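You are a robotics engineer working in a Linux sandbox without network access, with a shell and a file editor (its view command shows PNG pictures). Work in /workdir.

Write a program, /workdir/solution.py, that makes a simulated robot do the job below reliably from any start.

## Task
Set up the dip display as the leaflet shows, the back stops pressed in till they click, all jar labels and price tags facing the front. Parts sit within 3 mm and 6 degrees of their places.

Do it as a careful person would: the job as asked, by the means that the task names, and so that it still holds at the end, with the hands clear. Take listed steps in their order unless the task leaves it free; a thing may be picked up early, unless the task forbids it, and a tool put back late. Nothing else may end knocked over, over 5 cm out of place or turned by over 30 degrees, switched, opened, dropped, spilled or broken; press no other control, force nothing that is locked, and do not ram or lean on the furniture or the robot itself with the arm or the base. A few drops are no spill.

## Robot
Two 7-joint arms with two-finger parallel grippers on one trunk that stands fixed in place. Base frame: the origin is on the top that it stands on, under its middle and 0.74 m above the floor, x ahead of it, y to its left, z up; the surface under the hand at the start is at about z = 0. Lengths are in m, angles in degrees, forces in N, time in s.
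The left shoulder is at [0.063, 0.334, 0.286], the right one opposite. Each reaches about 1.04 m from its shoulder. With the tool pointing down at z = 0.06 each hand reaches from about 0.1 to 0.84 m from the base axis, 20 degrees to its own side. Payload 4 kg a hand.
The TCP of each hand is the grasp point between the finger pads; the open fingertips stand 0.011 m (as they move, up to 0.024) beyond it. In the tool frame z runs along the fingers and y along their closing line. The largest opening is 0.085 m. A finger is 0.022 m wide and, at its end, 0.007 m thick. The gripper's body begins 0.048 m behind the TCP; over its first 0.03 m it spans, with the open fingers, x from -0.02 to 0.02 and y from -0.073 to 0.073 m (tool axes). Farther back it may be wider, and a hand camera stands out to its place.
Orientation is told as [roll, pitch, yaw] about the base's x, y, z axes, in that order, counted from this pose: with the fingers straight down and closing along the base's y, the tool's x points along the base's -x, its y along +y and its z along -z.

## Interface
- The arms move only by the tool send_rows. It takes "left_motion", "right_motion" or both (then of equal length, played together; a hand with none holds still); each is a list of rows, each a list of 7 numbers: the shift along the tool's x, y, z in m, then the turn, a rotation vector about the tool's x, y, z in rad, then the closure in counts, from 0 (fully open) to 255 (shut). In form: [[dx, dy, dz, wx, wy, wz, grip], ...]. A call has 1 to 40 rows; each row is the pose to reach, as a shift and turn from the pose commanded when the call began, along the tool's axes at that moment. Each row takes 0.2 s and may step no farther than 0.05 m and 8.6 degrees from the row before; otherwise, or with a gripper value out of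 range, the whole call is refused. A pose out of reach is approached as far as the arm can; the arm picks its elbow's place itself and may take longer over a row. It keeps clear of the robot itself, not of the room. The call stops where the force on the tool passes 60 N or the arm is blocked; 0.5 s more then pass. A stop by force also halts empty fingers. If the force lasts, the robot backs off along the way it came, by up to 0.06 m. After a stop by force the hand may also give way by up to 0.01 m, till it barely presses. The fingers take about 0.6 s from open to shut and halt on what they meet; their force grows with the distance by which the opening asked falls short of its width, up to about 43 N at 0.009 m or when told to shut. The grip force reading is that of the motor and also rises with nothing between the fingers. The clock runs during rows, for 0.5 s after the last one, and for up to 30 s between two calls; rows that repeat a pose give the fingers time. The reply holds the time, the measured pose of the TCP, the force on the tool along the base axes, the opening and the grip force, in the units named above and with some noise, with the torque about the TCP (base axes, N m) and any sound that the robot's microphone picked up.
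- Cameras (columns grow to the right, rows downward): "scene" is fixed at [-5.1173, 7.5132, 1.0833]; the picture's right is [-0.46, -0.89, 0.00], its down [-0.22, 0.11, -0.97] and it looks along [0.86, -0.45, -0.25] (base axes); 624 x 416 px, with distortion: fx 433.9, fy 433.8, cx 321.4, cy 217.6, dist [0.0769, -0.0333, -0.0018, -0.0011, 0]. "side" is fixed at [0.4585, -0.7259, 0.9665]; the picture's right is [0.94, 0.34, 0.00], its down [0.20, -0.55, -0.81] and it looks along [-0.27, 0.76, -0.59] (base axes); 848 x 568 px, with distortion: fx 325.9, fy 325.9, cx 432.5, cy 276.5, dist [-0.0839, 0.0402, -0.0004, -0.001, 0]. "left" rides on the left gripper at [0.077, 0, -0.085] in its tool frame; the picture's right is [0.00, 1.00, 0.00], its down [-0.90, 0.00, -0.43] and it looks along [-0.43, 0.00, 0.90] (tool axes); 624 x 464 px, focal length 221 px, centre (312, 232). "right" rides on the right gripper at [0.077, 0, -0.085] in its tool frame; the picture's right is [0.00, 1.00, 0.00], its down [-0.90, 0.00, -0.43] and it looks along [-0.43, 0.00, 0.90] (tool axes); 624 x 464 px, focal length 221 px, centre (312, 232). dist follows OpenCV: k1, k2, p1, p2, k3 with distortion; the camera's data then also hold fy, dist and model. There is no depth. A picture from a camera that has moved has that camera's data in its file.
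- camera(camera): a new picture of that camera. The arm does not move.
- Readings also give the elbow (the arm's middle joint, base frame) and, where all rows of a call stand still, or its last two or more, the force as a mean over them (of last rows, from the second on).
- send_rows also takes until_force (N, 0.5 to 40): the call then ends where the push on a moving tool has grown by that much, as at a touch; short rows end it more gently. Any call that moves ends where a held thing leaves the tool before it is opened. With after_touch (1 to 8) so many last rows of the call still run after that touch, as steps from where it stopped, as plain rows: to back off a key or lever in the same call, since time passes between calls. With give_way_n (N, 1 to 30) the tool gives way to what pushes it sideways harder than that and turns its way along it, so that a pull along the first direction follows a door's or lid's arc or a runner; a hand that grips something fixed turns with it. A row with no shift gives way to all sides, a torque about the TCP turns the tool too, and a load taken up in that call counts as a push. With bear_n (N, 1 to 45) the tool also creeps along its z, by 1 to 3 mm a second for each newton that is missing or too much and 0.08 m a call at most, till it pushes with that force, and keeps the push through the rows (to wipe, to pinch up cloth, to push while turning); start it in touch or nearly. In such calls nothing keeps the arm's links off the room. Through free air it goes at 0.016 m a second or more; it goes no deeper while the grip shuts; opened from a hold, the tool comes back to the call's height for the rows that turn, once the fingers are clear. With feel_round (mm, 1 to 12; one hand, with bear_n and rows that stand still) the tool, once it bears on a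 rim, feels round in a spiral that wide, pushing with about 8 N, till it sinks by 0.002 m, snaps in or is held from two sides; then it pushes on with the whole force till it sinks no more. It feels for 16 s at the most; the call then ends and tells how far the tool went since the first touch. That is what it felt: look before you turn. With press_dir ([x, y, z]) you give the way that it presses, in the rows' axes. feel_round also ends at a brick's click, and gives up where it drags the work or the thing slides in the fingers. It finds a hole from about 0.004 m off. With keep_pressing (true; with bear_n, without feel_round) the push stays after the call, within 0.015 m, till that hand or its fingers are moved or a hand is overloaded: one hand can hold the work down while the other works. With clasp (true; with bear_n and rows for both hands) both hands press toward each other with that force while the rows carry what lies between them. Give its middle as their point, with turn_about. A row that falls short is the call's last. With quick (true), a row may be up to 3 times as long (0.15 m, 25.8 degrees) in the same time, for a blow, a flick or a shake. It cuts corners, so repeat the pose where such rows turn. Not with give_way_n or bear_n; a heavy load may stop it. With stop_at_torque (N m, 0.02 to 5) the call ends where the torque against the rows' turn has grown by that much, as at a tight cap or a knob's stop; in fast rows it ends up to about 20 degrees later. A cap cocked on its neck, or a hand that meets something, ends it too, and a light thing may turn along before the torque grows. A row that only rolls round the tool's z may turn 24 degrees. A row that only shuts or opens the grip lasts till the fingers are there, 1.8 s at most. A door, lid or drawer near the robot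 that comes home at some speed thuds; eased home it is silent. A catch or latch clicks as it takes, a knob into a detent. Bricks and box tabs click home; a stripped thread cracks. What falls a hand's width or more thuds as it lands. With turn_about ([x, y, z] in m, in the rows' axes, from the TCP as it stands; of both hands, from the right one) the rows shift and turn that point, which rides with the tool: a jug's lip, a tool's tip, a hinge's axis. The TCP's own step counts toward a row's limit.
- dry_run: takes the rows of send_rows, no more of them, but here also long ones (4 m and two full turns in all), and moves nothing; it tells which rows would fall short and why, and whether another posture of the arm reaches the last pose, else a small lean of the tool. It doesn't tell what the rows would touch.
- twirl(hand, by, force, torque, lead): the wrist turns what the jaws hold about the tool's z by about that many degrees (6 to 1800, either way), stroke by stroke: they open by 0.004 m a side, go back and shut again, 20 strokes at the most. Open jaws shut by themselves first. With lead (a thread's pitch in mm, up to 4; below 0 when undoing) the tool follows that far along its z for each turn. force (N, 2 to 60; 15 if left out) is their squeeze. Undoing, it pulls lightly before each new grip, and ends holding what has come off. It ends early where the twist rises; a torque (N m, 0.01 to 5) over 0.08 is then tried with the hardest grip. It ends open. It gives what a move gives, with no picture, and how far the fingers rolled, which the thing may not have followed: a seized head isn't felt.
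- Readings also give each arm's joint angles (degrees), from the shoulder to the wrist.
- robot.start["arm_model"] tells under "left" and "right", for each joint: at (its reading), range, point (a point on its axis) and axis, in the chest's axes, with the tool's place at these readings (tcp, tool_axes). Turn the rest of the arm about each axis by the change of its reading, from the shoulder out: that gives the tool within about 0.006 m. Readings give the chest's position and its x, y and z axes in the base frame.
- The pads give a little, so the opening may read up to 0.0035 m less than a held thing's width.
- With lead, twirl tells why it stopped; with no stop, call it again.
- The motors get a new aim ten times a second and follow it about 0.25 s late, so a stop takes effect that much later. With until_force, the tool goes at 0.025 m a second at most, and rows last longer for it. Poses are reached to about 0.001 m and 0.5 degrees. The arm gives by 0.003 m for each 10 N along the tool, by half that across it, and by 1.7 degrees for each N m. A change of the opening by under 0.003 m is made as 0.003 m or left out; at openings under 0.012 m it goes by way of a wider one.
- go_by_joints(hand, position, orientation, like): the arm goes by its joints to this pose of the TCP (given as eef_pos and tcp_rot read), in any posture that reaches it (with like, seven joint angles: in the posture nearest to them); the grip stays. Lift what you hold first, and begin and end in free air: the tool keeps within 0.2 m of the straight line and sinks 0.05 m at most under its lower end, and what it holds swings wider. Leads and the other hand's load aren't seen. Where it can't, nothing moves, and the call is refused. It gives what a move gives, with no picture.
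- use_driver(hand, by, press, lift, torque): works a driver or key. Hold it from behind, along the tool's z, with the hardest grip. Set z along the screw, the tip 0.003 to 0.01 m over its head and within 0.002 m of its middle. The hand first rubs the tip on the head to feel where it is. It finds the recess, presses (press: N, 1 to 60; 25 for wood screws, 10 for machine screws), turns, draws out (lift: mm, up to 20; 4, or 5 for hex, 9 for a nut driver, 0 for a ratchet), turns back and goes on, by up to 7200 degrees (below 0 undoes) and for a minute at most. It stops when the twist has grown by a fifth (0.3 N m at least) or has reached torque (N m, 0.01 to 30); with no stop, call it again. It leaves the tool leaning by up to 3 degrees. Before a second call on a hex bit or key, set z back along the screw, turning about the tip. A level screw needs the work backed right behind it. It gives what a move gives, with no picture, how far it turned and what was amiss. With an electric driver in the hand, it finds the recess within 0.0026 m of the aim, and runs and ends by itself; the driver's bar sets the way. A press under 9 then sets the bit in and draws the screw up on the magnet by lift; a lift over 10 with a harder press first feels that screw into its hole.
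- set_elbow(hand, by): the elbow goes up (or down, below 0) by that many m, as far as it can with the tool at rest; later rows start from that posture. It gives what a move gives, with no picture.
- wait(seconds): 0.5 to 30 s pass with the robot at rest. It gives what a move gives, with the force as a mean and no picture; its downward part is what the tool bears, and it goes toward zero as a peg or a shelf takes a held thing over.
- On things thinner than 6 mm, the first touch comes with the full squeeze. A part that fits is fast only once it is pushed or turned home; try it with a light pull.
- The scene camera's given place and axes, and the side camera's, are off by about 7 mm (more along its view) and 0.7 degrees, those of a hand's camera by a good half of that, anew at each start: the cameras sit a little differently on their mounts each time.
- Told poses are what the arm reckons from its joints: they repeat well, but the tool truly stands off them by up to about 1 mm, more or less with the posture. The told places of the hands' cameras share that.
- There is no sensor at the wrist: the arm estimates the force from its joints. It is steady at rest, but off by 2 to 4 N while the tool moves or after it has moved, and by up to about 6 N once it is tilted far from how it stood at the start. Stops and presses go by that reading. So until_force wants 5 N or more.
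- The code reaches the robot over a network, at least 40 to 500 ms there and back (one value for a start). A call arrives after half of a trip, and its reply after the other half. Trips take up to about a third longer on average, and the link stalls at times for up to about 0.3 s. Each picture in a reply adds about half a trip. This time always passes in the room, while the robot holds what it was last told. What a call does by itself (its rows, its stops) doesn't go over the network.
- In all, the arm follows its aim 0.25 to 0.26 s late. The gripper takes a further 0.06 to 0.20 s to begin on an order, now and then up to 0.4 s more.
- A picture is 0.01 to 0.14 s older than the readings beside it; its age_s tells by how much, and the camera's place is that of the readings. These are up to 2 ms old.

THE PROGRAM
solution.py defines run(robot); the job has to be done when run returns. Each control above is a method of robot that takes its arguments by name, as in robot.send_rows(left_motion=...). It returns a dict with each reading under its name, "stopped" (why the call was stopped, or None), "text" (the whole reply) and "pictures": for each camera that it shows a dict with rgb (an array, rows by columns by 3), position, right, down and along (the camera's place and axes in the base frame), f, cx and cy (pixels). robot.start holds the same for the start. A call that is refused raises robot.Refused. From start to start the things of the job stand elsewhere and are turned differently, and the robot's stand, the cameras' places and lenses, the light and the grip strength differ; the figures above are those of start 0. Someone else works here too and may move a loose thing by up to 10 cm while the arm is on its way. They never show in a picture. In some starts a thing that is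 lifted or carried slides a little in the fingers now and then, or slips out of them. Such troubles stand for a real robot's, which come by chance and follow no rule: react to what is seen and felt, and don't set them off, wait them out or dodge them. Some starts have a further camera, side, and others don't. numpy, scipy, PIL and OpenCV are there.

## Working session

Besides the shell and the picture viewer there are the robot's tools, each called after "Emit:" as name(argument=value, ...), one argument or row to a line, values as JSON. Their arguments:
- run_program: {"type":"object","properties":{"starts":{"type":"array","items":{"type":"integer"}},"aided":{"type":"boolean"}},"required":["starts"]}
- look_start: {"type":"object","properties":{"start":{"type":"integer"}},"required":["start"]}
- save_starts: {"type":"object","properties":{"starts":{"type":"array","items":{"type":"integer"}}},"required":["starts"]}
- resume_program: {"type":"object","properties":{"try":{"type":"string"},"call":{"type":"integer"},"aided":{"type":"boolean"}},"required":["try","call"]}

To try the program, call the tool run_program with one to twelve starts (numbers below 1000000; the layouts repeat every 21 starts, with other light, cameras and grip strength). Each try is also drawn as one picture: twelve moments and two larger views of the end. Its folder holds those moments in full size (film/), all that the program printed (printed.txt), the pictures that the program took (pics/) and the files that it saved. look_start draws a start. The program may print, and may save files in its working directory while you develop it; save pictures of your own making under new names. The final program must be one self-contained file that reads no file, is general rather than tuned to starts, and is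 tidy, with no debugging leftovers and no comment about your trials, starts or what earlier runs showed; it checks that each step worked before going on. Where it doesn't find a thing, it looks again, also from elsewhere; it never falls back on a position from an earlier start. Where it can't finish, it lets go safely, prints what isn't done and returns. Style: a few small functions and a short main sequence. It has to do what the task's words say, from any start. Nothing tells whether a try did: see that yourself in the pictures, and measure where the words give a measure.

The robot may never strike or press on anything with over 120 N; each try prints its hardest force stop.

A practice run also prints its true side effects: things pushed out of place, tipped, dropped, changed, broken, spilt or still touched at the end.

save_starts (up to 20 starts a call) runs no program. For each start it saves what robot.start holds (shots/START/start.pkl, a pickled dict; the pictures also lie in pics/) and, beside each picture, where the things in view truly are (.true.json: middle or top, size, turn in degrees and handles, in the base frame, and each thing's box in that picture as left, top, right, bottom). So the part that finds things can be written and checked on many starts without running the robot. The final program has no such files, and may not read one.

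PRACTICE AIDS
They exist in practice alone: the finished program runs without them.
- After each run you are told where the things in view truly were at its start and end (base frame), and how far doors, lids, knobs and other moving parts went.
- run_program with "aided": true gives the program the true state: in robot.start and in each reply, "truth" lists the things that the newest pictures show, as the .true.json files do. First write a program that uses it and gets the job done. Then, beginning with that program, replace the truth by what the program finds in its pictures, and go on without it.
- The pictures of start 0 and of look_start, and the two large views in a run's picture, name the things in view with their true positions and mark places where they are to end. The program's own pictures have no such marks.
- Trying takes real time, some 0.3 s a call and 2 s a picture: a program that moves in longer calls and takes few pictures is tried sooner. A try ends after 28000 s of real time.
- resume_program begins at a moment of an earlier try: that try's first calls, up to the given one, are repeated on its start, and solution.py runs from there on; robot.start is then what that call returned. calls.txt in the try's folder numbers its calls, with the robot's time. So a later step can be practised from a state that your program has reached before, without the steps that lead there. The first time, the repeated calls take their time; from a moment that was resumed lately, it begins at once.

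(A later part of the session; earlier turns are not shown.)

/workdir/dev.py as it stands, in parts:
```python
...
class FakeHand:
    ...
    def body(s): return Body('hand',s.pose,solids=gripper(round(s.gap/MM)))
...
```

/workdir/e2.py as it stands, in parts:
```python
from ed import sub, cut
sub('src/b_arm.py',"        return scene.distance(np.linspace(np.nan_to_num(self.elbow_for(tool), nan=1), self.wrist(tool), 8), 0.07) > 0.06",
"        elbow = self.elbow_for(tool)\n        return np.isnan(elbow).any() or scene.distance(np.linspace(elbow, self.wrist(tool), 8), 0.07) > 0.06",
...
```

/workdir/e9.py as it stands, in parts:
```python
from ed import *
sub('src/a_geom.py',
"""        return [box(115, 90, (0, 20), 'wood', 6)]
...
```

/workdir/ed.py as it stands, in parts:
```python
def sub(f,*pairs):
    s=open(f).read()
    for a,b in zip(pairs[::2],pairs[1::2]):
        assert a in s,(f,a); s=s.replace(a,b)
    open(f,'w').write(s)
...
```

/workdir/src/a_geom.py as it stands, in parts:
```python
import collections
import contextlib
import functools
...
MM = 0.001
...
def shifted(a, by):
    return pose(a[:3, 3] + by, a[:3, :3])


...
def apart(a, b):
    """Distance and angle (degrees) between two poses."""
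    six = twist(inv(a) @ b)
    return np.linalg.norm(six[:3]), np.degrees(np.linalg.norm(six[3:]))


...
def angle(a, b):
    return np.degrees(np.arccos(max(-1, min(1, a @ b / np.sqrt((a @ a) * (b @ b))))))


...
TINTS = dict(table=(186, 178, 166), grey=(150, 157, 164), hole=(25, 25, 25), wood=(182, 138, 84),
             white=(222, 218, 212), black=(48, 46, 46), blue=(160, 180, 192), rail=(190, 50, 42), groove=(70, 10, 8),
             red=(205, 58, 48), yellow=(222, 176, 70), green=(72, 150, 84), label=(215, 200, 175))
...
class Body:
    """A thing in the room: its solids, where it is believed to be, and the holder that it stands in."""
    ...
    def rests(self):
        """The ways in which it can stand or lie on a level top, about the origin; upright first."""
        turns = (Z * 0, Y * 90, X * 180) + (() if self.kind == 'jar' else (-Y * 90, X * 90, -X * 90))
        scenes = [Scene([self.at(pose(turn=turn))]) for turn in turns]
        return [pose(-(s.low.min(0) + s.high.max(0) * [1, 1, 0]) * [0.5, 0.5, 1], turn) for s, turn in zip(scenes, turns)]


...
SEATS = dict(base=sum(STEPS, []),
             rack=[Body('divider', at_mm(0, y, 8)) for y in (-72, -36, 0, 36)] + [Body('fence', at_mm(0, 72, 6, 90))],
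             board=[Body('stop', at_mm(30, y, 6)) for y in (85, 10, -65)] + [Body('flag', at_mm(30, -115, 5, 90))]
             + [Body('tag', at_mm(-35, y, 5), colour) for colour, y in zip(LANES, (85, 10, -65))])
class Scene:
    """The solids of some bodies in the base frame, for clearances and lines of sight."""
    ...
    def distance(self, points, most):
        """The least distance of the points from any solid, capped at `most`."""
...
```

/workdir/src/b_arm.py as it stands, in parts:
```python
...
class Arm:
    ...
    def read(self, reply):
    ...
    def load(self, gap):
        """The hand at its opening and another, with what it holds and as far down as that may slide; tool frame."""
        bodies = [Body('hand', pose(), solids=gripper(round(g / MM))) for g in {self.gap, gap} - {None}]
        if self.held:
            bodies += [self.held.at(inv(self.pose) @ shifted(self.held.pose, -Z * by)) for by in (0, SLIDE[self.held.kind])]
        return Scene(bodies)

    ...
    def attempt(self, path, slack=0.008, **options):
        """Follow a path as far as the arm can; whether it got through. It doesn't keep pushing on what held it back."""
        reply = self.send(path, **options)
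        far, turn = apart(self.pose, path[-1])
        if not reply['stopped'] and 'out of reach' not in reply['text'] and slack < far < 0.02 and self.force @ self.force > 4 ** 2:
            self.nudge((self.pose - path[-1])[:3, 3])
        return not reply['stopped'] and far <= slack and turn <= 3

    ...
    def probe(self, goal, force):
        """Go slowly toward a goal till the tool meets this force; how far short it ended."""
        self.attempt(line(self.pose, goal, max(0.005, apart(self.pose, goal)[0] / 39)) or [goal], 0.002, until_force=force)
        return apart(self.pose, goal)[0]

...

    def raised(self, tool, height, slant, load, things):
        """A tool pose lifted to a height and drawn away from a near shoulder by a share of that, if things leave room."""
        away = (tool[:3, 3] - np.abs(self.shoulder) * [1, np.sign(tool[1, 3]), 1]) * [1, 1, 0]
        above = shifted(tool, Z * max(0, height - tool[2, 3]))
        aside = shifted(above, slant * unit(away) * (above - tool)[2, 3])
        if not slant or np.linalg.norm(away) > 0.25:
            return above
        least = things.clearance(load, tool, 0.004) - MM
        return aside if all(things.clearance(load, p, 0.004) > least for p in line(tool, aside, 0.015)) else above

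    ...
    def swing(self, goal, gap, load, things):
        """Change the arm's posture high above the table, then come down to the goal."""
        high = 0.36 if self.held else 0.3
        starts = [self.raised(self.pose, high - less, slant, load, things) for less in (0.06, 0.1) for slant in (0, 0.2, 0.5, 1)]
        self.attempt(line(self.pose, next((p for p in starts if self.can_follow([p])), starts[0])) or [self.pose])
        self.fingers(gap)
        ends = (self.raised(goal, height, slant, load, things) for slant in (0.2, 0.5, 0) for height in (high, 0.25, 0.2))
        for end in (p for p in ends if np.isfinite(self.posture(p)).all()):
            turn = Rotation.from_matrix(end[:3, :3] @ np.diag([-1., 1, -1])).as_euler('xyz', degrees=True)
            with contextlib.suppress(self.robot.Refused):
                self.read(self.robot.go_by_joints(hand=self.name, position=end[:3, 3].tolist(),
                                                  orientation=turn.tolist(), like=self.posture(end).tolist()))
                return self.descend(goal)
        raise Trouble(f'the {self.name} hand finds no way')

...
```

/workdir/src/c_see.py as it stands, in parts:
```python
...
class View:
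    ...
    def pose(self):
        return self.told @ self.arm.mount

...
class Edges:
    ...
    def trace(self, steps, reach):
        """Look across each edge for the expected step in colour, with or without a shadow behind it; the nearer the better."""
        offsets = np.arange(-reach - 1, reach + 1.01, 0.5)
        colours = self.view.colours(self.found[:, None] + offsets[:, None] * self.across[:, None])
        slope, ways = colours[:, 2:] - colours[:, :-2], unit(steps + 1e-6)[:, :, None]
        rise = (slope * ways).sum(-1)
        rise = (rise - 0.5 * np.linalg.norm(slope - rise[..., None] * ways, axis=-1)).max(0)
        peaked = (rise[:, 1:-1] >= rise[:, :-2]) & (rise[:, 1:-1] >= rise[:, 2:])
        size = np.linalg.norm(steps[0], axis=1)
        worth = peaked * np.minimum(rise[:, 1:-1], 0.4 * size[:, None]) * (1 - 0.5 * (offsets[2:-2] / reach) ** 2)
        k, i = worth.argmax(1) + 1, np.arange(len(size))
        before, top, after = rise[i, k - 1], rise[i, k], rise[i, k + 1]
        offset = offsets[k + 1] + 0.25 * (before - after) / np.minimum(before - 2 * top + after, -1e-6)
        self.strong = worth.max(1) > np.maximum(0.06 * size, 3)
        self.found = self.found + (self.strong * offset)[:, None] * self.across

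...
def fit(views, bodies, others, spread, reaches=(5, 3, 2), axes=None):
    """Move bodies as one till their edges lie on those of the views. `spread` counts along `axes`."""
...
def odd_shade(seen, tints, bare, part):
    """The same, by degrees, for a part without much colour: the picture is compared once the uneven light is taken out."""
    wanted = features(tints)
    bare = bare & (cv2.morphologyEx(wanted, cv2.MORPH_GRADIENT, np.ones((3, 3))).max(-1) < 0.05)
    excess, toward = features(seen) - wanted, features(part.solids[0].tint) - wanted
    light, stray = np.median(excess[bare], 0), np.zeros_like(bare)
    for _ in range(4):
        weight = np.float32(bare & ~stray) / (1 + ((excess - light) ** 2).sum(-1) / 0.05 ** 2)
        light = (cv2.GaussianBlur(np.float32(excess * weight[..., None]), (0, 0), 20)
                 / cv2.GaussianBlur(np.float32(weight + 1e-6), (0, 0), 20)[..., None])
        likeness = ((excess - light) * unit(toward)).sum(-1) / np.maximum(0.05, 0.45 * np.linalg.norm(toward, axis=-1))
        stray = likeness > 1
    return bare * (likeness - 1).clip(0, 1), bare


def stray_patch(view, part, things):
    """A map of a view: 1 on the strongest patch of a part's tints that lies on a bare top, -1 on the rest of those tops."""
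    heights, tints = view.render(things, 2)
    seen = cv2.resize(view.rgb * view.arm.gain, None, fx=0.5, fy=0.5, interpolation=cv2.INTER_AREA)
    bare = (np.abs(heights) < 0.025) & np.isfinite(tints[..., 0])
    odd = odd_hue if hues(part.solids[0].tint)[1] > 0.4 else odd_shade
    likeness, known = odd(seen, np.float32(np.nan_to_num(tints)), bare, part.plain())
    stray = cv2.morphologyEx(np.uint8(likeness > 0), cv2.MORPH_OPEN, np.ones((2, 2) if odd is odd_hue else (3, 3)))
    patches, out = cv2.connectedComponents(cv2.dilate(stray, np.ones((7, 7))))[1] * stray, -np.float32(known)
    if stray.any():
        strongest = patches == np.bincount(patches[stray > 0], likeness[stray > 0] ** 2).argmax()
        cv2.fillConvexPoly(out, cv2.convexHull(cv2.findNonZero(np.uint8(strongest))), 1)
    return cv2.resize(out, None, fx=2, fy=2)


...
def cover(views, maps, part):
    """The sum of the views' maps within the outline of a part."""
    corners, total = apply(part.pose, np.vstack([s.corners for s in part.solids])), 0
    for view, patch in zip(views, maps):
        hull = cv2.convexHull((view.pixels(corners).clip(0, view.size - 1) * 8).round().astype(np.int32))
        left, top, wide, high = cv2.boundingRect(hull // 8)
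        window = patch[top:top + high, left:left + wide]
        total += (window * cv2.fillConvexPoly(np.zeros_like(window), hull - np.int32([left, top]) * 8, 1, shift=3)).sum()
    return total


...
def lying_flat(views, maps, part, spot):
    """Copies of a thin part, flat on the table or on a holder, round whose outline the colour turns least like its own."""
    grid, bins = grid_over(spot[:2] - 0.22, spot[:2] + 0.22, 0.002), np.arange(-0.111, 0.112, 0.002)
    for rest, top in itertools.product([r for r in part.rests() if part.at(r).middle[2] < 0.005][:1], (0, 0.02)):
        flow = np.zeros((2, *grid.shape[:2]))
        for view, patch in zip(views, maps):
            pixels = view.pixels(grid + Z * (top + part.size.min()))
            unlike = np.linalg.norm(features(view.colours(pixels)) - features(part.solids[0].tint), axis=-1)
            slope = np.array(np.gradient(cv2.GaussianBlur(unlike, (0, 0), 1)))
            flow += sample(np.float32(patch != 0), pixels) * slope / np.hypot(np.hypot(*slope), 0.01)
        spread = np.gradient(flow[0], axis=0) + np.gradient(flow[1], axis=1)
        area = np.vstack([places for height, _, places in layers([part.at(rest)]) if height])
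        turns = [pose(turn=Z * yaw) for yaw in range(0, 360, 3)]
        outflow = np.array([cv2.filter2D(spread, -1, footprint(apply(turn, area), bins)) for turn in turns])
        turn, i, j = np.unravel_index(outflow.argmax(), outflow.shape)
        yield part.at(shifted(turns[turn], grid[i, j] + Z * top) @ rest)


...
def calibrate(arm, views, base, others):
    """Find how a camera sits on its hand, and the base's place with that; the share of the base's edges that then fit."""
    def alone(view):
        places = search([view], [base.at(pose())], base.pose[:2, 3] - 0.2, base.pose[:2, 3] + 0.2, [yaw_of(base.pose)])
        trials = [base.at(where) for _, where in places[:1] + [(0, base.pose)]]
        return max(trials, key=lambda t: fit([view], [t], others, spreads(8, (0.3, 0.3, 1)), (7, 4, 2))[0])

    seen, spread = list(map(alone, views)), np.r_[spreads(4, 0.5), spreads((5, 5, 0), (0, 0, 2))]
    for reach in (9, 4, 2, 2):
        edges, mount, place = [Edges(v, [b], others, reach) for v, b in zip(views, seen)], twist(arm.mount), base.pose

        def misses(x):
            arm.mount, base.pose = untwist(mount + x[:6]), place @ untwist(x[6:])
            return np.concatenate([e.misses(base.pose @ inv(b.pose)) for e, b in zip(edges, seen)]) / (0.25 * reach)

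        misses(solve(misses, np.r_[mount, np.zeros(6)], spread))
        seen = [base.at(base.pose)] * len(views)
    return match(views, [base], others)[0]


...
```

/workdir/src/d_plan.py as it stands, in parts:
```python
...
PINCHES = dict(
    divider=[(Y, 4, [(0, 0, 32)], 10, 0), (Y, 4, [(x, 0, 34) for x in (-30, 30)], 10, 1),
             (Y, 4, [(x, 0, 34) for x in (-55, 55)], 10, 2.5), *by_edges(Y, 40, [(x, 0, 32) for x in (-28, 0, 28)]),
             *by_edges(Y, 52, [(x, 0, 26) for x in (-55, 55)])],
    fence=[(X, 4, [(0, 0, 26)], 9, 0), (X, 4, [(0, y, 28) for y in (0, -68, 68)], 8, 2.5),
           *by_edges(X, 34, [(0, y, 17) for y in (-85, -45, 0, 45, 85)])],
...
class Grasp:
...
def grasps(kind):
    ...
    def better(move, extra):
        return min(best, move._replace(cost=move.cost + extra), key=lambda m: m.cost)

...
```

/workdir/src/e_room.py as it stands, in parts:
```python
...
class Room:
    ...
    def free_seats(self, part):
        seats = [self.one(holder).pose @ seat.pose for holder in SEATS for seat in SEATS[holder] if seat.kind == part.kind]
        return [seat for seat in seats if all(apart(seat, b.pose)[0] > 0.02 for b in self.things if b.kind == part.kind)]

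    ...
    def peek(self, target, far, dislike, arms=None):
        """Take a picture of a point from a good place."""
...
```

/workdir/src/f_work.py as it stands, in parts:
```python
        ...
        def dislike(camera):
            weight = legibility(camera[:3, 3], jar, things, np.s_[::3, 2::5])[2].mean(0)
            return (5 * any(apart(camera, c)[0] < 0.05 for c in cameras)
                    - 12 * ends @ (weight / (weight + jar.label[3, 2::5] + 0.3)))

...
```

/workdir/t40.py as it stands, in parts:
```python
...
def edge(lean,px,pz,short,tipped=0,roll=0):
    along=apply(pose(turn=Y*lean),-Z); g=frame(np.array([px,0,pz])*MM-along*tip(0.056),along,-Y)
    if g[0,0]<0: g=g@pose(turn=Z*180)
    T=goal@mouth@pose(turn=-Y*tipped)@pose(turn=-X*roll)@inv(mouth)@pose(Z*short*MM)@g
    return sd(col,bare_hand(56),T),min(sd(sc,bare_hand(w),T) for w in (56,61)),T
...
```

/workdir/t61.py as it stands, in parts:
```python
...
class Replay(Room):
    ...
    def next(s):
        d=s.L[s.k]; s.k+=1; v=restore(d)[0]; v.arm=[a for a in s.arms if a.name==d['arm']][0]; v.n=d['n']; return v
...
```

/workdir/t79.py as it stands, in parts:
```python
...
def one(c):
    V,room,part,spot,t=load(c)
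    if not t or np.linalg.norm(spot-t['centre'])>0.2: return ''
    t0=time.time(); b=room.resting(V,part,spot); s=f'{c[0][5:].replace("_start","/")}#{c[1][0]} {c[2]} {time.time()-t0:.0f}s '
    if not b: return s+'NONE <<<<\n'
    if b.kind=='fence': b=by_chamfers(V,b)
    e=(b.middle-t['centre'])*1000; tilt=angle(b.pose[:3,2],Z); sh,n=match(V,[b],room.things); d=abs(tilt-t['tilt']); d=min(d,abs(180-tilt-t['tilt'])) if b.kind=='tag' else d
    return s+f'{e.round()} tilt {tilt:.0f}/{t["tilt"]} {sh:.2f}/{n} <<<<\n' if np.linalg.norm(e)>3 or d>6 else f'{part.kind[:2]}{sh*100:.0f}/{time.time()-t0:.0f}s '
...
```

```bash
cd /workdir && cat src/f_work.py
```

```text
# ---------------------------------------------------------------- handling parts

SUNK = dict(divider=0.012, stop=0.012, fence=0.014, tag=0.01, flag=0.014)  # below the rim of the slot
LOOSE = ('jar', 'flag')  # no slot holds these tight


def align(room, view, body):
    """Fit a body, or its holder with all that sits tight in that, to a close view; how it moved."""
    main, *members = room.group(body)
    firm, before = [main] + [b for b in members if b.kind not in LOOSE], main.pose
    shift, turn = (2, 2, 0.5), (0, 0, 0 if body.kind == 'jar' and body.upright else 2)
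    if held := any(arm.held is body for arm in room.arms):
        shift, turn = 3, 5
    if main.kind in SEATS:
        turn = 0.12, 0.12, 0.7
        displace(firm, pose(before[:3, 3] * [1, 1, 0], Z * yaw_of(before)) @ inv(before))
    share, count = fit([view], firm, room.others(firm), spreads(shift, turn), (7, 4, 2, 2), pose(main.middle))
    displace(set(members) - set(firm), main.pose @ inv(before))
    if not held and main.kind != 'base' and count > 20 and share < 0.3:
        raise Lost(main, 'is not where it was')
    return main.pose @ inv(before)


def measure(room, view, part):
    """Where a view shows a part near its believed pose: a copy of it there. The flag can only lean in its slot."""
    seen, axes = part.at(part.pose), part.pose if part.kind == 'flag' else pose(part.middle)
    spread = dict(jar=((3, 3, 0), 0), flag=(0.3, (0.5, 3, 1))).get(part.kind, ((1, 1, 4), (2, 2, 0.5)))
    share, count = fit([view], [seen], room.others([part]), spreads(*spread), (9, 6, 3, 2), axes)
    if count > 20 and max(share, match([view], [part], room.others([part]))[0]) < 0.35:
        raise Lost(part, 'is not where it should be')
    return seen


def face(room, jar, most):
    """Find how a jar is turned, with so many looks at where an end of its label is likely to be; whether that did it."""
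    cameras, things = [], Scene(room.others([jar]))
    while (odds := read_label(jar))[5:-4].sum() > 0.001:
        if len(cameras) == most:
            return False
        ends = (np.roll(odds, 180 - LABEL) + np.roll(odds, 180 + LABEL)).reshape(-1, 5).sum(1)

        def dislike(camera):
            weight = legibility(camera[:3, 3], jar, things, np.s_[::3, 2::5])[2].mean(0)
            return (5 * any(apart(camera, c)[0] < 0.05 for c in cameras)
                    - 12 * ends @ (weight / (weight + jar.label[3, 2::5] + 0.3)))

        view = room.peek(jar.pose[:3, 3] + Z * 0.03, 0.24, dislike)
        cameras.append(view.pose)
        room.review(view, jar)
    return True


def touch_down(room, arm):
    """Fingertips that are just above the top on which a part lies go on till they touch it, to get all of a thin edge."""
    lower = shifted(arm.pose, -Z * 0.0045)
    tops = Scene([b for b in room.things if b.kind in ('table', *SEATS)])
    if tops.clearance(bare_hand(round(arm.gap / MM)), lower, MM) < 0:
        arm.probe(lower, 6)


def pick(room, arm, part, grasp):
    """Take a part and lift it clear of its seat."""
    room.go(arm, backed(part.pose @ grasp.pose), opening(grasp.width))
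    view = room.look(arm)
    room.review(view)
    align(room, view, part)
    if part.holder:
        measure(room, view, part)
    tool = part.pose @ grasp.pose
    arm.move(backed(tool, 0.025))
    if arm.probe(tool, 10) < 0.003:
        arm.settle(tool)
        if not part.upright:
            touch_down(room, arm)
        arm.fingers(0)
    if abs(arm.gap - grasp.width) > 0.004:
        arm.fingers(opening(grasp.width))
        arm.move(backed(tool))
        if not part.holder and not room.other(arm).held:
            room.forget(part)
        raise Trouble(f'the fingers missed the {part}')
    along_pads = twist(inv(tool) @ arm.pose) * [1, 0, 1, 0, 1, part.kind == 'jar']
    arm.held, arm.grasp, arm.width = part, inv(part.pose) @ tool @ untwist(along_pads), grasp.width
    part.holder = part.seat = None
    if room.other(arm).held:
        let_go(room.other(arm), 0.11)
    arm.move(shifted(tool, Z * 0.025), 0.007)


def hover(room, arm, end):
    """The tool pose above a seat from which the held part can be moved about, even if it has slid."""
    things, part = Scene(room.others([arm.held])), Scene([arm.held.at(pose())])
    rise = next((h for h in np.arange(0.015, 0.09, 0.005) if things.clearance(part, shifted(end, Z * h)) > 0.006), 0.09)
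    tool = end @ arm.grasp
    return shifted(tool, Z * (rise + SLIDE[arm.held.kind]) - 0.012 * tool[:3, 2] * [1, 1, 0])


def over(arm, tool):
    """A tool pose moved to the height at which the hand is."""
    return shifted(tool, Z * (arm.pose[2, 3] - tool[2, 3]))


def insert(arm, tool, short):
    """Lower the held part into a slot, to end this much short of its floor, and feel round if it ends higher.

    A part that sinks no farther then has slid in the fingers and is in all the same."""
    arm.probe(shifted(tool, -Z * (0 if short > MM else 0.012)), 12)
    for reach in (5, 10):
        if arm.pose[2, 3] - tool[2, 3] < max(0.0015, SUNK[arm.held.kind] / 2 - short) or arm.feel(reach):
            return
        arm.nudge(Z * 0.003)
        arm.settle(over(arm, tool))
        arm.probe(tool, 12)
    if arm.pose[2, 3] - tool[2, 3] > SLIDE[arm.held.kind] + 0.003:
        arm.move(shifted(arm.pose, Z * 0.02))
        raise Trouble(f'the {arm.held} does not go in')


def stand(arm, tool):
    """Set the held part on a top, again and again till it is on its spot, for no slot guides it."""
    aim = tool
    for _ in range(4):
        arm.probe(shifted(aim, -Z * 0.012), 10)
        off = (arm.pose - tool)[:3, 3]
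        if off[2] > SLIDE[arm.held.kind] + 0.004:
            raise Trouble(f'something is in the way of the {arm.held}')
        if np.hypot(*off[:2]) < 0.0006 or arm.held.kind != 'jar':
            break
        aim = over(arm, tool)
        arm.move(shifted(aim, Z * 0.003))


def let_go(arm, back=BACK):
    arm.held = None
    arm.fingers(opening(arm.width))
    arm.move(backed(arm.pose, back), 0.015)


def put(room, arm, seat):
    """Set the held part into a seat, or on the table, and let it go."""
    part, holder = arm.held, room.holder_at(seat)
    room.go(arm, hover(room, arm, ways_in(room, arm, seat)[0]))
    if holder:
        seat = align(room, room.look(arm), holder) @ seat
    for end in ways_in(room, arm, seat):
        tool = end @ arm.grasp
        if arm.can_follow([over(arm, tool), shifted(tool, Z * 0.005), tool]):
            break
    else:
        raise Trouble(f'the hand cannot lower the {part}')
    arm.settle(over(arm, tool))
    arm.clicked = False
    if holder and part.kind in SUNK:
        insert(arm, tool, apart(end, seat)[0])
    else:
        stand(arm, tool)
    if part.kind == 'flag':
        arm.settle(over(arm, tool))
    part.pose, part.holder = seat, holder
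    let_go(arm)


def set_aside(room, arm):
    """Leave the held part on the bare table, however it hangs in the fingers."""
    part, scene, load = arm.held, room.scene(arm.held, room.one('table')), arm.load(None)
    tools = [shifted(arm.pose, spot + Z * 0.12 - part.middle) for spot in room.free_spots(part)]
    tool = min(tools, key=lambda t: arm.strain(t) - 100 * scene.clearance(load, shifted(t, -Z * 0.1)), default=arm.pose)
    with contextlib.suppress(Trouble):
        room.go(arm, tool)
        arm.probe(shifted(arm.pose, -Z * part.middle[2]), 8)
    let_go(arm)
    room.forget(part)


def free_hands(room):
    for arm in room.arms:
        if arm.held:
            set_aside(room, arm)


def push(arm, free, most):
    """From a touch, bear down harder and harder, till there is a click or this force; then ease off."""
    sunk = np.zeros(3)
    while not arm.clicked and np.linalg.norm(arm.force) < most and sunk[2] > -0.06:
        force = arm.force - free
        step = np.r_[force[:2] * 0.0002, -0.005 if force[2] < 30 else -0.002]
        sunk += step
        if arm.nudge(step)['stopped']:
            return
    arm.nudge(-sunk)


def reach_top(room, part):
    """Bring shut fingertips over a part; the arm, and the tool pose in the part's frame at which they touch it."""
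    failed = []
    while True:
        arm, touch = best_press(room, part, failed)
        with contextlib.suppress(Trouble):
            room.go(arm, shifted(part.pose @ touch, Z * 0.03), 0)
            return arm, touch
        failed.append(touch)


def press(room, part):
    """Press a part home with the shut fingertips: a stop till it clicks, others till their top is at its height."""
    arm, touch = reach_top(room, part)
    align(room, room.look(arm), part)
    tool = part.pose @ touch
    arm.settle(shifted(tool, Z * 0.015))
    free, arm.clicked = arm.force, False
    arm.probe(shifted(tool, -Z * 0.012), 10)
    proud = arm.pose[2, 3] - tool[2, 3]
    if part.kind == 'stop' and abs(proud) < 0.006:
        push(arm, free, 53)
    elif proud > 0.002:
        push(arm, free, 20)
    proud = arm.pose[2, 3] - tool[2, 3]
    arm.nudge(Z * 0.002)
    arm.move(shifted(tool, Z * 0.03))
    if proud < -0.006 and not arm.clicked:
        raise Lost(part, 'is not in its slot')
    if not arm.clicked if part.kind == 'stop' else proud > 0.003:
        raise Lost(part, 'does not go home')


def inspect(room, view, part, most):
    """Check in a view that a loose part sits within this much of where it was set."""
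    seen = measure(room, view, part)
    off = np.linalg.norm(seen.middle - part.middle)
    if off > most:
        part.pose, part.seat = seen.pose, None
        raise Trouble(f'the {part} is {off / MM:.0f} mm out of place')


def check_label(room, jar):
    """Check that a jar's label faces the way that it was meant to."""
    before = jar.pose
    jar.label = np.zeros_like(jar.label)
    jar.label[4] = -(((np.arange(360) + 180) % 360 - 180) / 6) ** 2 / 2
    face(room, jar, 2)
    turn = apart(before, jar.pose)[1]
    if turn > 2.5:
        raise Trouble(f'the label of the {jar} is turned by {turn:.0f} degrees')
    jar.pose = before


# ---------------------------------------------------------------- the job

def out_of_the_way(room, part, fallen=None):
    """The move that takes a part to a stand off the base, and away from a fallen one."""
    places = [seat for _, seat in stands(part, room) if room.holder_at(seat) is not room.one('base')
              and (not fallen or np.linalg.norm(seat[:3, 3] - fallen.middle) > 0.12)]
    return next_move(room, part, places[0]) if places else Move(np.inf)


def make_room(room, fallen, move):
    """The move for a fallen part; or, if its neighbours leave no room for the fingers, one that takes a neighbour away."""
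    first, itself = move.before or move, Scene([fallen])
    gaps = {b: Scene([b]).clearance(first.grasp.hand(), fallen.pose @ first.grasp.pose) if move.part
            else Scene([b]).clearance(itself, pose(), 0.05) - 0.03
            for b in room.others([fallen]) if b.kind in PINCHES and not (b.kind == 'stop' and b.seat)}
    moves = (out_of_the_way(room, b, fallen) for b in sorted(gaps, key=gaps.get) if gaps[b] < 0.0015)
    return next((other for other in moves if other.part), move)


def plan(room, seat, goal):
    """The next move that brings a spare part of the right kind toward a seat. A fallen part is seen to first."""
    def toward(part):
        if str(part) != str(seat) or not readable(room, part):
            return out_of_the_way(room, part)
        return next_move(room, part, goal)

    room.place_backdrop()
    fallen = [b for b in room.things if b.kind in PINCHES and not b.holder and (not b.upright or b.pose[2, 3] > 0.01)]
    spares = sorted((b for b in room.others(fallen) if str(b) == str(seat) and not b.seat), key=lambda b: apart(b.pose, goal)[0])
    for part in fallen:
        if (move := make_room(room, part, toward(part))).part:
            return move
    nearest_first = seat.kind == 'jar' or any(apart(b.pose, goal)[0] < 0.02 for b in spares)
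    for parts in [[b] for b in spares] if nearest_first else [spares]:
        if (move := min(map(toward, parts), key=lambda m: m.cost, default=Move(np.inf))).part:
            return move
    room.banned.clear()
    for part in [b for b in fallen + spares if not b.holder][:1]:
        room.forget(part)
    raise Trouble(f'no hand can bring the {seat} to its place')


def readable(room, part):
    """False for a standing jar whose label can't be made out where it is."""
    return part.kind != 'jar' or not part.upright or bool(part.holder) or face(room, part, 8)


def carry(room, move):
    """Pick a part, and put it down or hold it out. If that fails, it goes back to its holder and the grip is banned."""
    _, part, arm, grasp, place, before = move
    if before:
        carry(room, before)
    origin, holder = part.pose, part.holder
    try:
        pick(room, arm, part, grasp)
        if place[2, 3] > 0.15:
            room.go(arm, place @ arm.grasp)
        else:
            put(room, arm, place)
    except Lost:
        raise
    except Trouble:
        room.banned |= {(arm, g) for g in grasps(part.kind) if g.width == grasp.width and apart(g.pose, grasp.pose)[1] < 12}
        if arm.held and holder:
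            put(room, arm, origin)
        raise


def fill(room, seat):
    """Move a part to a seat on the base and make sure that it sits there, or move it to a stand on the way."""
    goal = room.one('base').pose @ seat.pose
    move = plan(room, seat, goal)
    part = move.part
    carry(room, move)
    if move.seat is not goal:
        if not part.holder:
            room.forget(part)
        return
    if part.kind == 'jar':
        view = room.look(move.arm)
        align(room, view, part)
        inspect(room, view, part, 0.002)
        check_label(room, part)
    elif part.kind in TOPS and not (part.kind == 'stop' and move.arm.clicked):
        press(room, part)
    part.seat = seat
    room.banned.clear()


def check(room):
    """Look at the display from above: all that was set must still be in its place."""
    base = room.one('base')
    view = room.peek(base.middle, 0.3, from_above(base.middle))
    align(room, view, base)
    for part in room.group(base)[1:]:
        share, count = match([view], [part], room.others([part]))
        if part.kind in LOOSE:
            inspect(room, view, part, 0.0026)
        elif count > 20 and share < dict(divider=0.6, stop=0).get(part.kind, 0.35):
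            raise Lost(part, 'is not in its slot')


def empty(room, seats):
    return [seat for seat in seats if not any(b.seat is seat for b in room.things)]


def complete(room, steps):
    """Fill the seats of these steps in their order, the one nearest to a shoulder first, and mend any mishap."""
    mishaps, base = collections.Counter(), room.one('base').pose

    def rank(seat):
        return mishaps[seat] // 2 + min(np.hypot(*((base @ seat.pose)[:3, 3] - arm.shoulder)[:2]) for arm in room.arms)

    for _ in range(40):
        seat = next((min(seats, key=rank) for step in steps if (seats := empty(room, step))), None)
        try:
            free_hands(room)
            room.refind()
            if not seat:
                return check(room)
            fill(room, seat)
        except (Trouble, room.robot.Refused) as why:
            print('Mishap:', why)
            mishaps[seat] += 1
            if isinstance(why, Lost):
                room.forget(why.part)
            if mishaps[seat] > 9:
                break
    raise Trouble('too many mishaps')


def run(robot):
    room = Room(robot)
    try:
        room.survey()
        for count in range(1, len(STEPS) + 1):
            complete(room, STEPS[:count])
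    except (Trouble, robot.Refused) as why:
        print(f'Stopped: {why}. Not done:', ', '.join(map(str, empty(room, SEATS['base']))))
    with contextlib.suppress(Trouble, robot.Refused):
        free_hands(room)
        room.go(room.arms[0], room.arms[0].rest, WIDEST)
```

```bash
cd /workdir && cp solution.py sol_before_tidy.py && sed -n 15,30p src/d_plan.py && sed -n 46,52p src/d_plan.py && sed -n 100,125p src/d_plan.py && sed -n 192,200p src/d_plan.py && sed -n 5,14p src/e_room.py && sed -n 48,72p src/e_room.py && sed -n 98,107p src/e_room.py && sed -n 133,140p src/e_room.py && sed -n 42,52p src/e_s_find.py && sed -n 72,82p src/c_see.py
```

```text
             *by_edges(Y, 52, [(x, 0, 26) for x in (-55, 55)])],
    fence=[(X, 4, [(0, 0, 26)], 9, 0), (X, 4, [(0, y, 28) for y in (0, -68, 68)], 8, 2.5),
           *by_edges(X, 34, [(0, y, 17) for y in (-85, -45, 0, 45, 85)])],
    stop=[(Y, 12, [(1, 0, 36)], 10, 0), (Y, 12, [(4, 0, 32), (2, 0, 42), (7, 0, 34)], 8, 1),
          (Y, 44, [(-14.5, 0, 45), (-14.5, 0, 57)], 0.5, 4), (X, 3, [(-14.5, y, 52) for y in (-20, 20)], 8, 3),
          (X, 3, [(-14.5, y, 57) for y in (-22, 22)], 5, 4)],
    tag=[(X, 9, [(0, 0, 28)], 9, 0), (X, 9, [(0, 0, 36)], 6, 0.5), (X, 9, [(0, y, 36) for y in (-12, 12)], 6, 1),
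         (X, 9, [(0, y, 36) for y in (-22, 22)], 6, 1.5), (Y, 56, [(0, 0, 32), (0, 0, 34), (1.5, 0, 34)], 2, 1.5),
         *[(heading(a), 56, [(0.5, 0, 36), (1.5, 0, 38)], 2, 3) for a in (85, 95)], (Y, 56, [(x, 0, 26) for x in (-2.5, 2.5)], 0.5, 4),
         (Z, 42, [(x, 0, 21) for x in (-2.5, 2.5)], 0.5, 4)],
    flag=[(X, 4, [(0, 0, 130)], 10, 0), (X, 4, [(0, y, 135) for y in (-25, 25)], 10, 2),
          (Y, 12, [(0, 0, z) for z in (55, 80)], 1, 3), *by_edges(X, 50, [(0, y, 130) for y in (-27, 27)])],
    jar=[(heading(a), w, [(0, 0, z)], depth, cost) for a in range(0, 180, 15)
         for w, z, depth, cost in ((46, 67, 6.5, 0), (54, 35, 10, 3))] + [(Z, 74, [(0, 0, 37)], 8, 6)])
# Points on top of each kind, where the shut fingertips press it home.
TOPS = dict(divider=[(x, 0, 52) for x in (0, -58, 58)], fence=[(0, y, 34) for y in (0, -34, 34)], stop=[(1, 0, 56)],
@functools.cache
def grasps(kind):
    out = []
    for closing, width, points, depth, cost in PINCHES[kind]:
        for point, lean, side in itertools.product(points, range(4, 360, 5) if kind == 'tag' else range(0, 360, 10), (-1, 1)):
            along = apply(pose(turn=closing * lean), next(a for a in (-Z, X, Y) if abs(a @ closing) < 1e-6))
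            place = np.array(point) * MM + along * (depth * MM - tip(width * MM))
def best_grasp(room, arms, stages, limit):
    """The best (cost, arm, grasp) under a limit that serves at all stages, each a part as it stands and its scene."""
    options, rough = grasps(stages[0][0].kind), []
    for arm in arms:
        costs = np.array([g.cost for g in options]) + arm.idle + sum(efforts(arm, part) for part, _ in stages)
        rough += [(costs[k], arm, options[k]) for k in np.flatnonzero(costs < limit) if (arm, options[k]) not in room.banned]
    best = limit, None, None
    for cost, arm, grasp in sorted(rough, key=lambda option: option[0]):
        for stage in stages:
            cost += tightness(arm, grasp, *stage) if cost < best[0] else 0
        best = (cost, arm, grasp) if cost < best[0] else best
    return best if best[1] else (np.inf, None, None)


def releases(part, seat):
    """The (cost, part as it is let go) for a seat. A tag may be tipped forward in its slot, for room, and drop home."""
    if part.kind in TWO_FACED:
        return [(0, part.at(seat)), (4, part.at(seat @ pose(turn=Z * 180)))]
    if part.kind != 'tag' or seat[2, 3] < 2 * MM or not part.at(seat).upright:
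        return [(0, part.at(seat))]
    mouth = pose(Z * 0.01)
    return [(0.4 * k, part.at(seat @ mouth @ pose(turn=-Y * tipped) @ inv(mouth) @ pose(Z * short * MM)))
            for k, (tipped, short) in enumerate(((0, 0), (0, 4), (3, 2), (0, 6.5), (6, 4), (1, 6.5), (-1, 6.5), (-2, 6.5)))]


def stands(part, room):

def best_press(room, part, failed):
    """The arm, and the tool pose in the part's frame, with which shut fingertips best touch its top; unlike those that failed."""
    scene, itself, hand, tops = room.scene(part), Scene([part]), bare_hand(0), part.pose @ presses(part.kind)
    off_middle = 30 * np.linalg.norm(tops[:, :2, 3] + tip(0) * tops[:, :2, 2] - part.middle[:2], axis=1)
    options = [(cost + arm.idle, arm, top) for arm in room.arms for cost, top in zip(effort(arm, tops) + off_middle, tops)]
    best = np.inf, None, None
    for cost, arm, top in sorted(options, key=lambda option: option[0]):
        if cost < min(best[0], 7.6) and all(apart(top, part.pose @ tool)[1] > 25 for tool in failed):
YAWS = range(-48, 49, 6)


def from_above(target, earlier=(), slant=0):
    """Rates a camera pose: it should see a point at this slant from above, and not as the earlier views did."""
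    return lambda camera: (abs(angle(camera[:3, 3] - target, Z) - slant) / 15
                           - min((angle(camera[:3, 3] - target, v.pose[:3, 3] - target) for v in earlier), default=0) / 15)


def along(target, direction):
        return self.arms[1 - self.arms.index(arm)]

    def holder_at(self, seat):
        return next((b for b in self.things if b.kind in SEATS and Scene([b]).distance(seat[None, :3, 3], 0.01) < MM), None)

    def free_seats(self, part):
        seats = [self.one(holder).pose @ seat.pose for holder in SEATS for seat in SEATS[holder] if seat.kind == part.kind]
        return [seat for seat in seats if all(apart(seat, b.pose)[0] > 0.02 for b in self.things if b.kind == part.kind)]

    def free_spots(self, part):
        """A few places on the table with much room round them."""
        low, high = self.region(0.1)
        spots = grid_over(np.maximum(low, (0.16, -0.44)), np.minimum(high, 0.44), 0.04).reshape(-1, 3)
        scene, best = self.scene(part, self.one('table')), []
        spaces = np.array([scene.distance(np.array([spot + Z * z for z in (0.005, 0.06)]), 0.11) for spot in spots])
        for k in np.argsort(np.abs(spots[:, 1]) / 10 - spaces):
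            if spaces[k] > 0.05 and all(np.linalg.norm(spots[k] - other) > 0.1 for other in best):
                best.append(spots[k])
        return best[:3]

    def guard(self):
        """The layer that a hand keeps above on its way: loose jars, and all that is still sought, may stand anywhere."""
        return Body('jar height' if sum(b.kind in PINCHES for b in self.things) == len(SEATS['base']) else 'unknown', pose())

    def go(self, arm, tool, gap=None):
        return views

    def places(self, views, bodies, yaws):
        """Copies of bodies given about their origin at the few free places where the views best seem to show them."""
        taken = self.scene()
        trials = ([b.at(where @ b.pose) for b in bodies] for _, where in search(views, bodies, *self.region(0), yaws))
        return itertools.islice((t for t in trials if taken.distance(np.array([b.middle for b in t]), 0.01) > 0.002 and (
            not t[0].colour or t[0].colour == colour_of(views, t[0], self.things))), 4)

    def discover(self, views, bodies, yaws, most=3):
        self.one('table').pose = self.one('backdrop').pose = base.pose
        for arm in self.arms[::-1]:
            own = []
            for _ in range(4):
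                own.append(self.peek(base.pose[:3, 3], 0.28, lambda camera: angle(camera[:3, 3] - base.pose[:3, 3], Z) / 20
                                     - min((apart(camera, v.pose)[1] for v in own), default=0) / 15, [arm]))
            views += own
            if calibrate(arm, [v for v in views if v.arm is arm], base, [self.one('table')]) < 0.6:
            aim, close = aim if middle is None else middle, []
            for _ in range(3):
                close.append(self.peek(aim, 0.26, from_above(aim, close, 30)))
            if found := self.resting(close, part, aim):
                found = self.which_way(close, found)
                if found.kind != 'jar' and found.upright and any(apart(s, found.pose)[0] < 0.003 for s in self.free_seats(found)):
                    found.holder = self.holder_at(found.pose)
                return self.things.append(found)
            if radius:
                views, region = self.sweep(radius, (-35, 15, 65)), self.region(0)
        raise Trouble(f'cannot find the {part}')


def white_balance(arm, views):
    """Scale the camera's colours so that the bare table between the arms has its known tint."""
    pixels = [v.pixels(grid_over((0.1, -0.3), (0.4, 0.3), 0.01)) for v in views]
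    seen = np.vstack([v.colours(p)[v.shows(p)] for v, p in zip(views, pixels)])
    logs = features(seen)
    crowd = (np.linalg.norm(logs[:, None] - logs[::10], axis=2) < 0.04).sum(1)
    arm.gain = arm.gain * TINTS['table'] / np.median(seen[np.linalg.norm(logs - logs[crowd.argmax()], axis=1) < 0.08], 0)
```

```bash
cd /workdir && cat > tidy1.py <<'EOF'
from ed import sub
sub('src/a_geom.py',
"import collections\nimport contextlib",
'''"""Set up the dip display: dividers, back stops, fence, jars, price tags and flag, in the leaflet's order.

Each thing is a few convex solids. The hand cameras find the things by their colours and fit them to their edges; grips
and ways are planned clear of them. Each part is felt into its place and checked there, and one that slips or is moved
is sought again. The sections: poses, shapes, arms, seeing, planning, the room, handling parts, the job.
"""
import collections\nimport contextlib''',
"        return [pose(-(s.low.min(0) + s.high.max(0) * [1, 1, 0]) * [0.5, 0.5, 1], turn) for s, turn in zip(scenes, turns)]",
"        return [pose(-(s.low.min(0) + s.high.max(0) * [1, 1, 0]) * [0.5, 0.5, 1], turn)\n                for s, turn in zip(scenes, turns)]")
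sub('src/b_arm.py',
"shifted(self.held.pose, -Z * by)) for by in","shifted(self.held.pose, -Z * by))\n                       for by in",
"        if not reply['stopped'] and 'out of reach' not in reply['text'] and slack < far < 0.02 and self.force @ self.force > 4 ** 2:",
"        if (not reply['stopped'] and 'out of reach' not in reply['text'] and slack < far < 0.02\n                and self.force @ self.force > 4 ** 2):",
"or [goal], 0.002, until_force=force)","or [goal],\n                     0.002, until_force=force)",
'"""A tool pose lifted to a height and drawn away from a near shoulder by a share of that, if things leave room."""',
'"""A tool pose lifted to a height and, if there is room, drawn off a near shoulder by a share of that."""',
"load, things) for less in (0.06, 0.1) for slant","load, things)\n                  for less in (0.06, 0.1) for slant",
"load, things) for slant in (0.2, 0.5, 0) for height","load, things)\n                for slant in (0.2, 0.5, 0) for height")
sub('src/c_see.py',
"    arm.gain = arm.gain * TINTS['table'] / np.median(seen[np.linalg.norm(logs - logs[crowd.argmax()], axis=1) < 0.08], 0)",
"    bare = seen[np.linalg.norm(logs - logs[crowd.argmax()], axis=1) < 0.08]\n    arm.gain = arm.gain * TINTS['table'] / np.median(bare, 0)",
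"Look across each edge for the expected step in colour, with or without a shadow behind it; the nearer the better.",
"Look across each edge for the nearest step in colour as expected, with or without a shadow behind it.",
"The same, by degrees, for a part without much colour: the picture is compared once the uneven light is taken out.",
"The same, by degrees, for a part without much colour, once the uneven light is taken out of the picture.",
"A map of a view: 1 on the strongest patch of a part's tints that lies on a bare top, -1 on the rest of those tops.",
"A map of a view: 1 on the strongest patch of a part's tints on a bare top, -1 on the rest of those tops.",
"        total += (window * cv2.fillConvexPoly(np.zeros_like(window), hull - np.int32([left, top]) * 8, 1, shift=3)).sum()",
"        inside = cv2.fillConvexPoly(np.zeros_like(window), hull - np.int32([left, top]) * 8, 1, shift=3)\n        total += (window * inside).sum()",
"Copies of a thin part, flat on the table or on a holder, round whose outline the colour turns least like its own.",
"Copies of a thin part, flat on the table or a holder, round whose outline the colour is least like its own.",
"Find how a camera sits on its hand, and the base's place with that; the share of the base's edges that then fit.",
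"Find how a camera sits on its hand, and the base's place with that; the share of the base's edges that fit.")
sub('src/d_plan.py',
"for a in (85, 95)], (Y, 56, [(x, 0, 26) for x in (-2.5, 2.5)], 0.5, 4),\n         (Z, 42,",
"for a in (85, 95)],\n         (Y, 56, [(x, 0, 26) for x in (-2.5, 2.5)], 0.5, 4), (Z, 42,",
"        for point, lean, side in itertools.product(points, range(4, 360, 5) if kind == 'tag' else range(0, 360, 10), (-1, 1)):",
"        leans = range(4, 360, 5) if kind == 'tag' else range(0, 360, 10)\n        for point, lean, side in itertools.product(points, leans, (-1, 1)):",
"np.flatnonzero(costs < limit) if (arm, options[k])","np.flatnonzero(costs < limit)\n                  if (arm, options[k])",
"    mouth = pose(Z * 0.01)\n","    mouth, ways = pose(Z * 0.01), ((0, 0), (0, 4), (3, 2), (0, 6.5), (6, 4), (1, 6.5), (-1, 6.5), (-2, 6.5))\n",
"enumerate(((0, 0), (0, 4), (3, 2), (0, 6.5), (6, 4), (1, 6.5), (-1, 6.5), (-2, 6.5)))]","enumerate(ways)]",
"The arm, and the tool pose in the part's frame, with which shut fingertips best touch its top; unlike those that failed.",
"The best arm and tool pose (in the part's frame) to touch its top with shut fingertips, unlike failed ones.",
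"for arm in room.arms for cost, top in zip(effort","for arm in room.arms\n               for cost, top in zip(effort")
sub('src/e_room.py',
"""    return lambda camera: (abs(angle(camera[:3, 3] - target, Z) - slant) / 15
                           - min((angle(camera[:3, 3] - target, v.pose[:3, 3] - target) for v in earlier), default=0) / 15)
""",
"""    def dislike(camera):
        sight = camera[:3, 3] - target
        novelty = min((angle(sight, v.pose[:3, 3] - target) for v in earlier), default=0)
        return abs(angle(sight, Z) - slant) / 15 - novelty / 15

    return dislike
""",
"        return next((b for b in self.things if b.kind in SEATS and Scene([b]).distance(seat[None, :3, 3], 0.01) < MM), None)",
"        holders = (b for b in self.things if b.kind in SEATS)\n        return next((b for b in holders if Scene([b]).distance(seat[None, :3, 3], 0.01) < MM), None)",
"        seats = [self.one(holder).pose @ seat.pose for holder in SEATS for seat in SEATS[holder] if seat.kind == part.kind]\n        return [seat for seat in seats if all(apart(seat, b.pose)[0] > 0.02 for b in self.things if b.kind == part.kind)]",
"        seats = [self.one(holder).pose @ s.pose for holder in SEATS for s in SEATS[holder] if s.kind == part.kind]\n        return [s for s in seats if all(apart(s, b.pose)[0] > 0.02 for b in self.things if b.kind == part.kind)]",
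"        return Body('jar height' if sum(b.kind in PINCHES for b in self.things) == len(SEATS['base']) else 'unknown', pose())",
"        all_known = sum(b.kind in PINCHES for b in self.things) == len(SEATS['base'])\n        return Body('jar height' if all_known else 'unknown', pose())",
"""                own.append(self.peek(base.pose[:3, 3], 0.28, lambda camera: angle(camera[:3, 3] - base.pose[:3, 3], Z) / 20
                                     - min(""",
"""                own.append(self.peek(base.pose[:3, 3], 0.28,
                                     lambda camera: angle(camera[:3, 3] - base.pose[:3, 3], Z) / 20
                                     - min(""")
sub('src/e_s_find.py',
"                if found.kind != 'jar' and found.upright and any(apart(s, found.pose)[0] < 0.003 for s in self.free_seats(found)):",
"                if (found.kind != 'jar' and found.upright\n                        and any(apart(s, found.pose)[0] < 0.003 for s in self.free_seats(found))):")
sub('src/f_work.py',
"Find how a jar is turned, with so many looks at where an end of its label is likely to be; whether that did it.",
"Find how a jar is turned, with so many looks at where an end of its label may be; whether that did it.",
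"Fingertips that are just above the top on which a part lies go on till they touch it, to get all of a thin edge.",
"Fingertips just above the top on which a part lies go on till they touch it, to get all of a thin edge.",
"The move for a fallen part; or, if its neighbours leave no room for the fingers, one that takes a neighbour away.",
"The move for a fallen part; or, if its neighbours leave the fingers no room, one that takes one of them away.",
"and not b.seat), key=lambda b: apart(b.pose, goal)[0])","and not b.seat),\n                    key=lambda b: apart(b.pose, goal)[0])",
"for g in grasps(part.kind) if g.width == grasp.width and","for g in grasps(part.kind)\n                        if g.width == grasp.width and")
EOF
python tidy1.py && python mk.py && awk 'length>120{print FILENAME":"FNR":"$0}' src/*.py; grep -n '^# ---' solution.py; sed -n 326,337p src/c_see.py; python - <<'EOF'
import ast,difflib
def d(f):
    t=ast.parse(open(f).read())
    for n in ast.walk(t):
        if isinstance(n,(ast.Module,ast.FunctionDef,ast.ClassDef)) and ast.get_docstring(n): n.body=n.body[1:] or [ast.Pass()]
    return ast.unparse(t).splitlines()
print('\n'.join(l for l in difflib.unified_diff(d('sol_before_tidy.py'),d('solution.py'),lineterm='',n=0)))
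EOF
grep -n -i "truth\|open(\|pickle\|imwrite" solution.py; OMP_NUM_THREADS=1 timeout 500 python t79.py 041_start263 | tail -8
```

```text
src/e_room.py:74:        """The layer that a hand keeps above on its way: loose jars, and all that is still sought, may stand anywhere."""
src/e_room.py:110:        return itertools.islice((t for t in trials if taken.distance(np.array([b.middle for b in t]), 0.01) > 0.002 and (
36:# ---------------------------------------------------------------- poses
96:# ---------------------------------------------------------------- shapes (mm; x to the back, z up)
353:# ---------------------------------------------------------------- arms
617:# ---------------------------------------------------------------- pictures
1069:# ---------------------------------------------------------------- grasps
1299:# ---------------------------------------------------------------- the room
1540:# ---------------------------------------------------------------- handling parts
1786:# ---------------------------------------------------------------- the job

def cover(views, maps, part):
    """The sum of the views' maps within the outline of a part."""
    corners, total = apply(part.pose, np.vstack([s.corners for s in part.solids])), 0
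    for view, patch in zip(views, maps):
        hull = cv2.convexHull((view.pixels(corners).clip(0, view.size - 1) * 8).round().astype(np.int32))
        left, top, wide, high = cv2.boundingRect(hull // 8)
        window = patch[top:top + high, left:left + wide]
        inside = cv2.fillConvexPoly(np.zeros_like(window), hull - np.int32([left, top]) * 8, 1, shift=3)
        total += (window * inside).sum()
    return total

--- 
+++ 
@@ -541 +541,2 @@
-    arm.gain = arm.gain * TINTS['table'] / np.median(seen[np.linalg.norm(logs - logs[crowd.argmax()], axis=1) < 0.08], 0)
+    bare = seen[np.linalg.norm(logs - logs[crowd.argmax()], axis=1) < 0.08]
+    arm.gain = arm.gain * TINTS['table'] / np.median(bare, 0)
@@ -750 +751,2 @@
-        total += (window * cv2.fillConvexPoly(np.zeros_like(window), hull - np.int32([left, top]) * 8, 1, shift=3)).sum()
+        inside = cv2.fillConvexPoly(np.zeros_like(window), hull - np.int32([left, top]) * 8, 1, shift=3)
+        total += (window * inside).sum()
@@ -866 +868,2 @@
-        for point, lean, side in itertools.product(points, range(4, 360, 5) if kind == 'tag' else range(0, 360, 10), (-1, 1)):
+        leans = range(4, 360, 5) if kind == 'tag' else range(0, 360, 10)
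+        for point, lean, side in itertools.product(points, leans, (-1, 1)):
@@ -923,2 +926,2 @@
-    mouth = pose(Z * 0.01)
-    return [(0.4 * k, part.at(seat @ mouth @ pose(turn=-Y * tipped) @ inv(mouth) @ pose(Z * short * MM))) for k, (tipped, short) in enumerate(((0, 0), (0, 4), (3, 2), (0, 6.5), (6, 4), (1, 6.5), (-1, 6.5), (-2, 6.5)))]
+    mouth, ways = (pose(Z * 0.01), ((0, 0), (0, 4), (3, 2), (0, 6.5), (6, 4), (1, 6.5), (-1, 6.5), (-2, 6.5)))
+    return [(0.4 * k, part.at(seat @ mouth @ pose(turn=-Y * tipped) @ inv(mouth) @ pose(Z * short * MM))) for k, (tipped, short) in enumerate(ways)]
@@ -1015 +1018,6 @@
-    return lambda camera: abs(angle(camera[:3, 3] - target, Z) - slant) / 15 - min((angle(camera[:3, 3] - target, v.pose[:3, 3] - target) for v in earlier), default=0) / 15
+
+    def dislike(camera):
+        sight = camera[:3, 3] - target
+        novelty = min((angle(sight, v.pose[:3, 3] - target) for v in earlier), default=0)
+        return abs(angle(sight, Z) - slant) / 15 - novelty / 15
+    return dislike
@@ -1049 +1057,2 @@
-        return next((b for b in self.things if b.kind in SEATS and Scene([b]).distance(seat[None, :3, 3], 0.01) < MM), None)
+        holders = (b for b in self.things if b.kind in SEATS)
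+        return next((b for b in holders if Scene([b]).distance(seat[None, :3, 3], 0.01) < MM), None)
@@ -1052,2 +1061,2 @@
-        seats = [self.one(holder).pose @ seat.pose for holder in SEATS for seat in SEATS[holder] if seat.kind == part.kind]
-        return [seat for seat in seats if all((apart(seat, b.pose)[0] > 0.02 for b in self.things if b.kind == part.kind))]
+        seats = [self.one(holder).pose @ s.pose for holder in SEATS for s in SEATS[holder] if s.kind == part.kind]
+        return [s for s in seats if all((apart(s, b.pose)[0] > 0.02 for b in self.things if b.kind == part.kind))]
@@ -1066 +1075,2 @@
-        return Body('jar height' if sum((b.kind in PINCHES for b in self.things)) == len(SEATS['base']) else 'unknown', pose())
+        all_known = sum((b.kind in PINCHES for b in self.things)) == len(SEATS['base'])
+        return Body('jar height' if all_known else 'unknown', pose())
ta84/20s 
```

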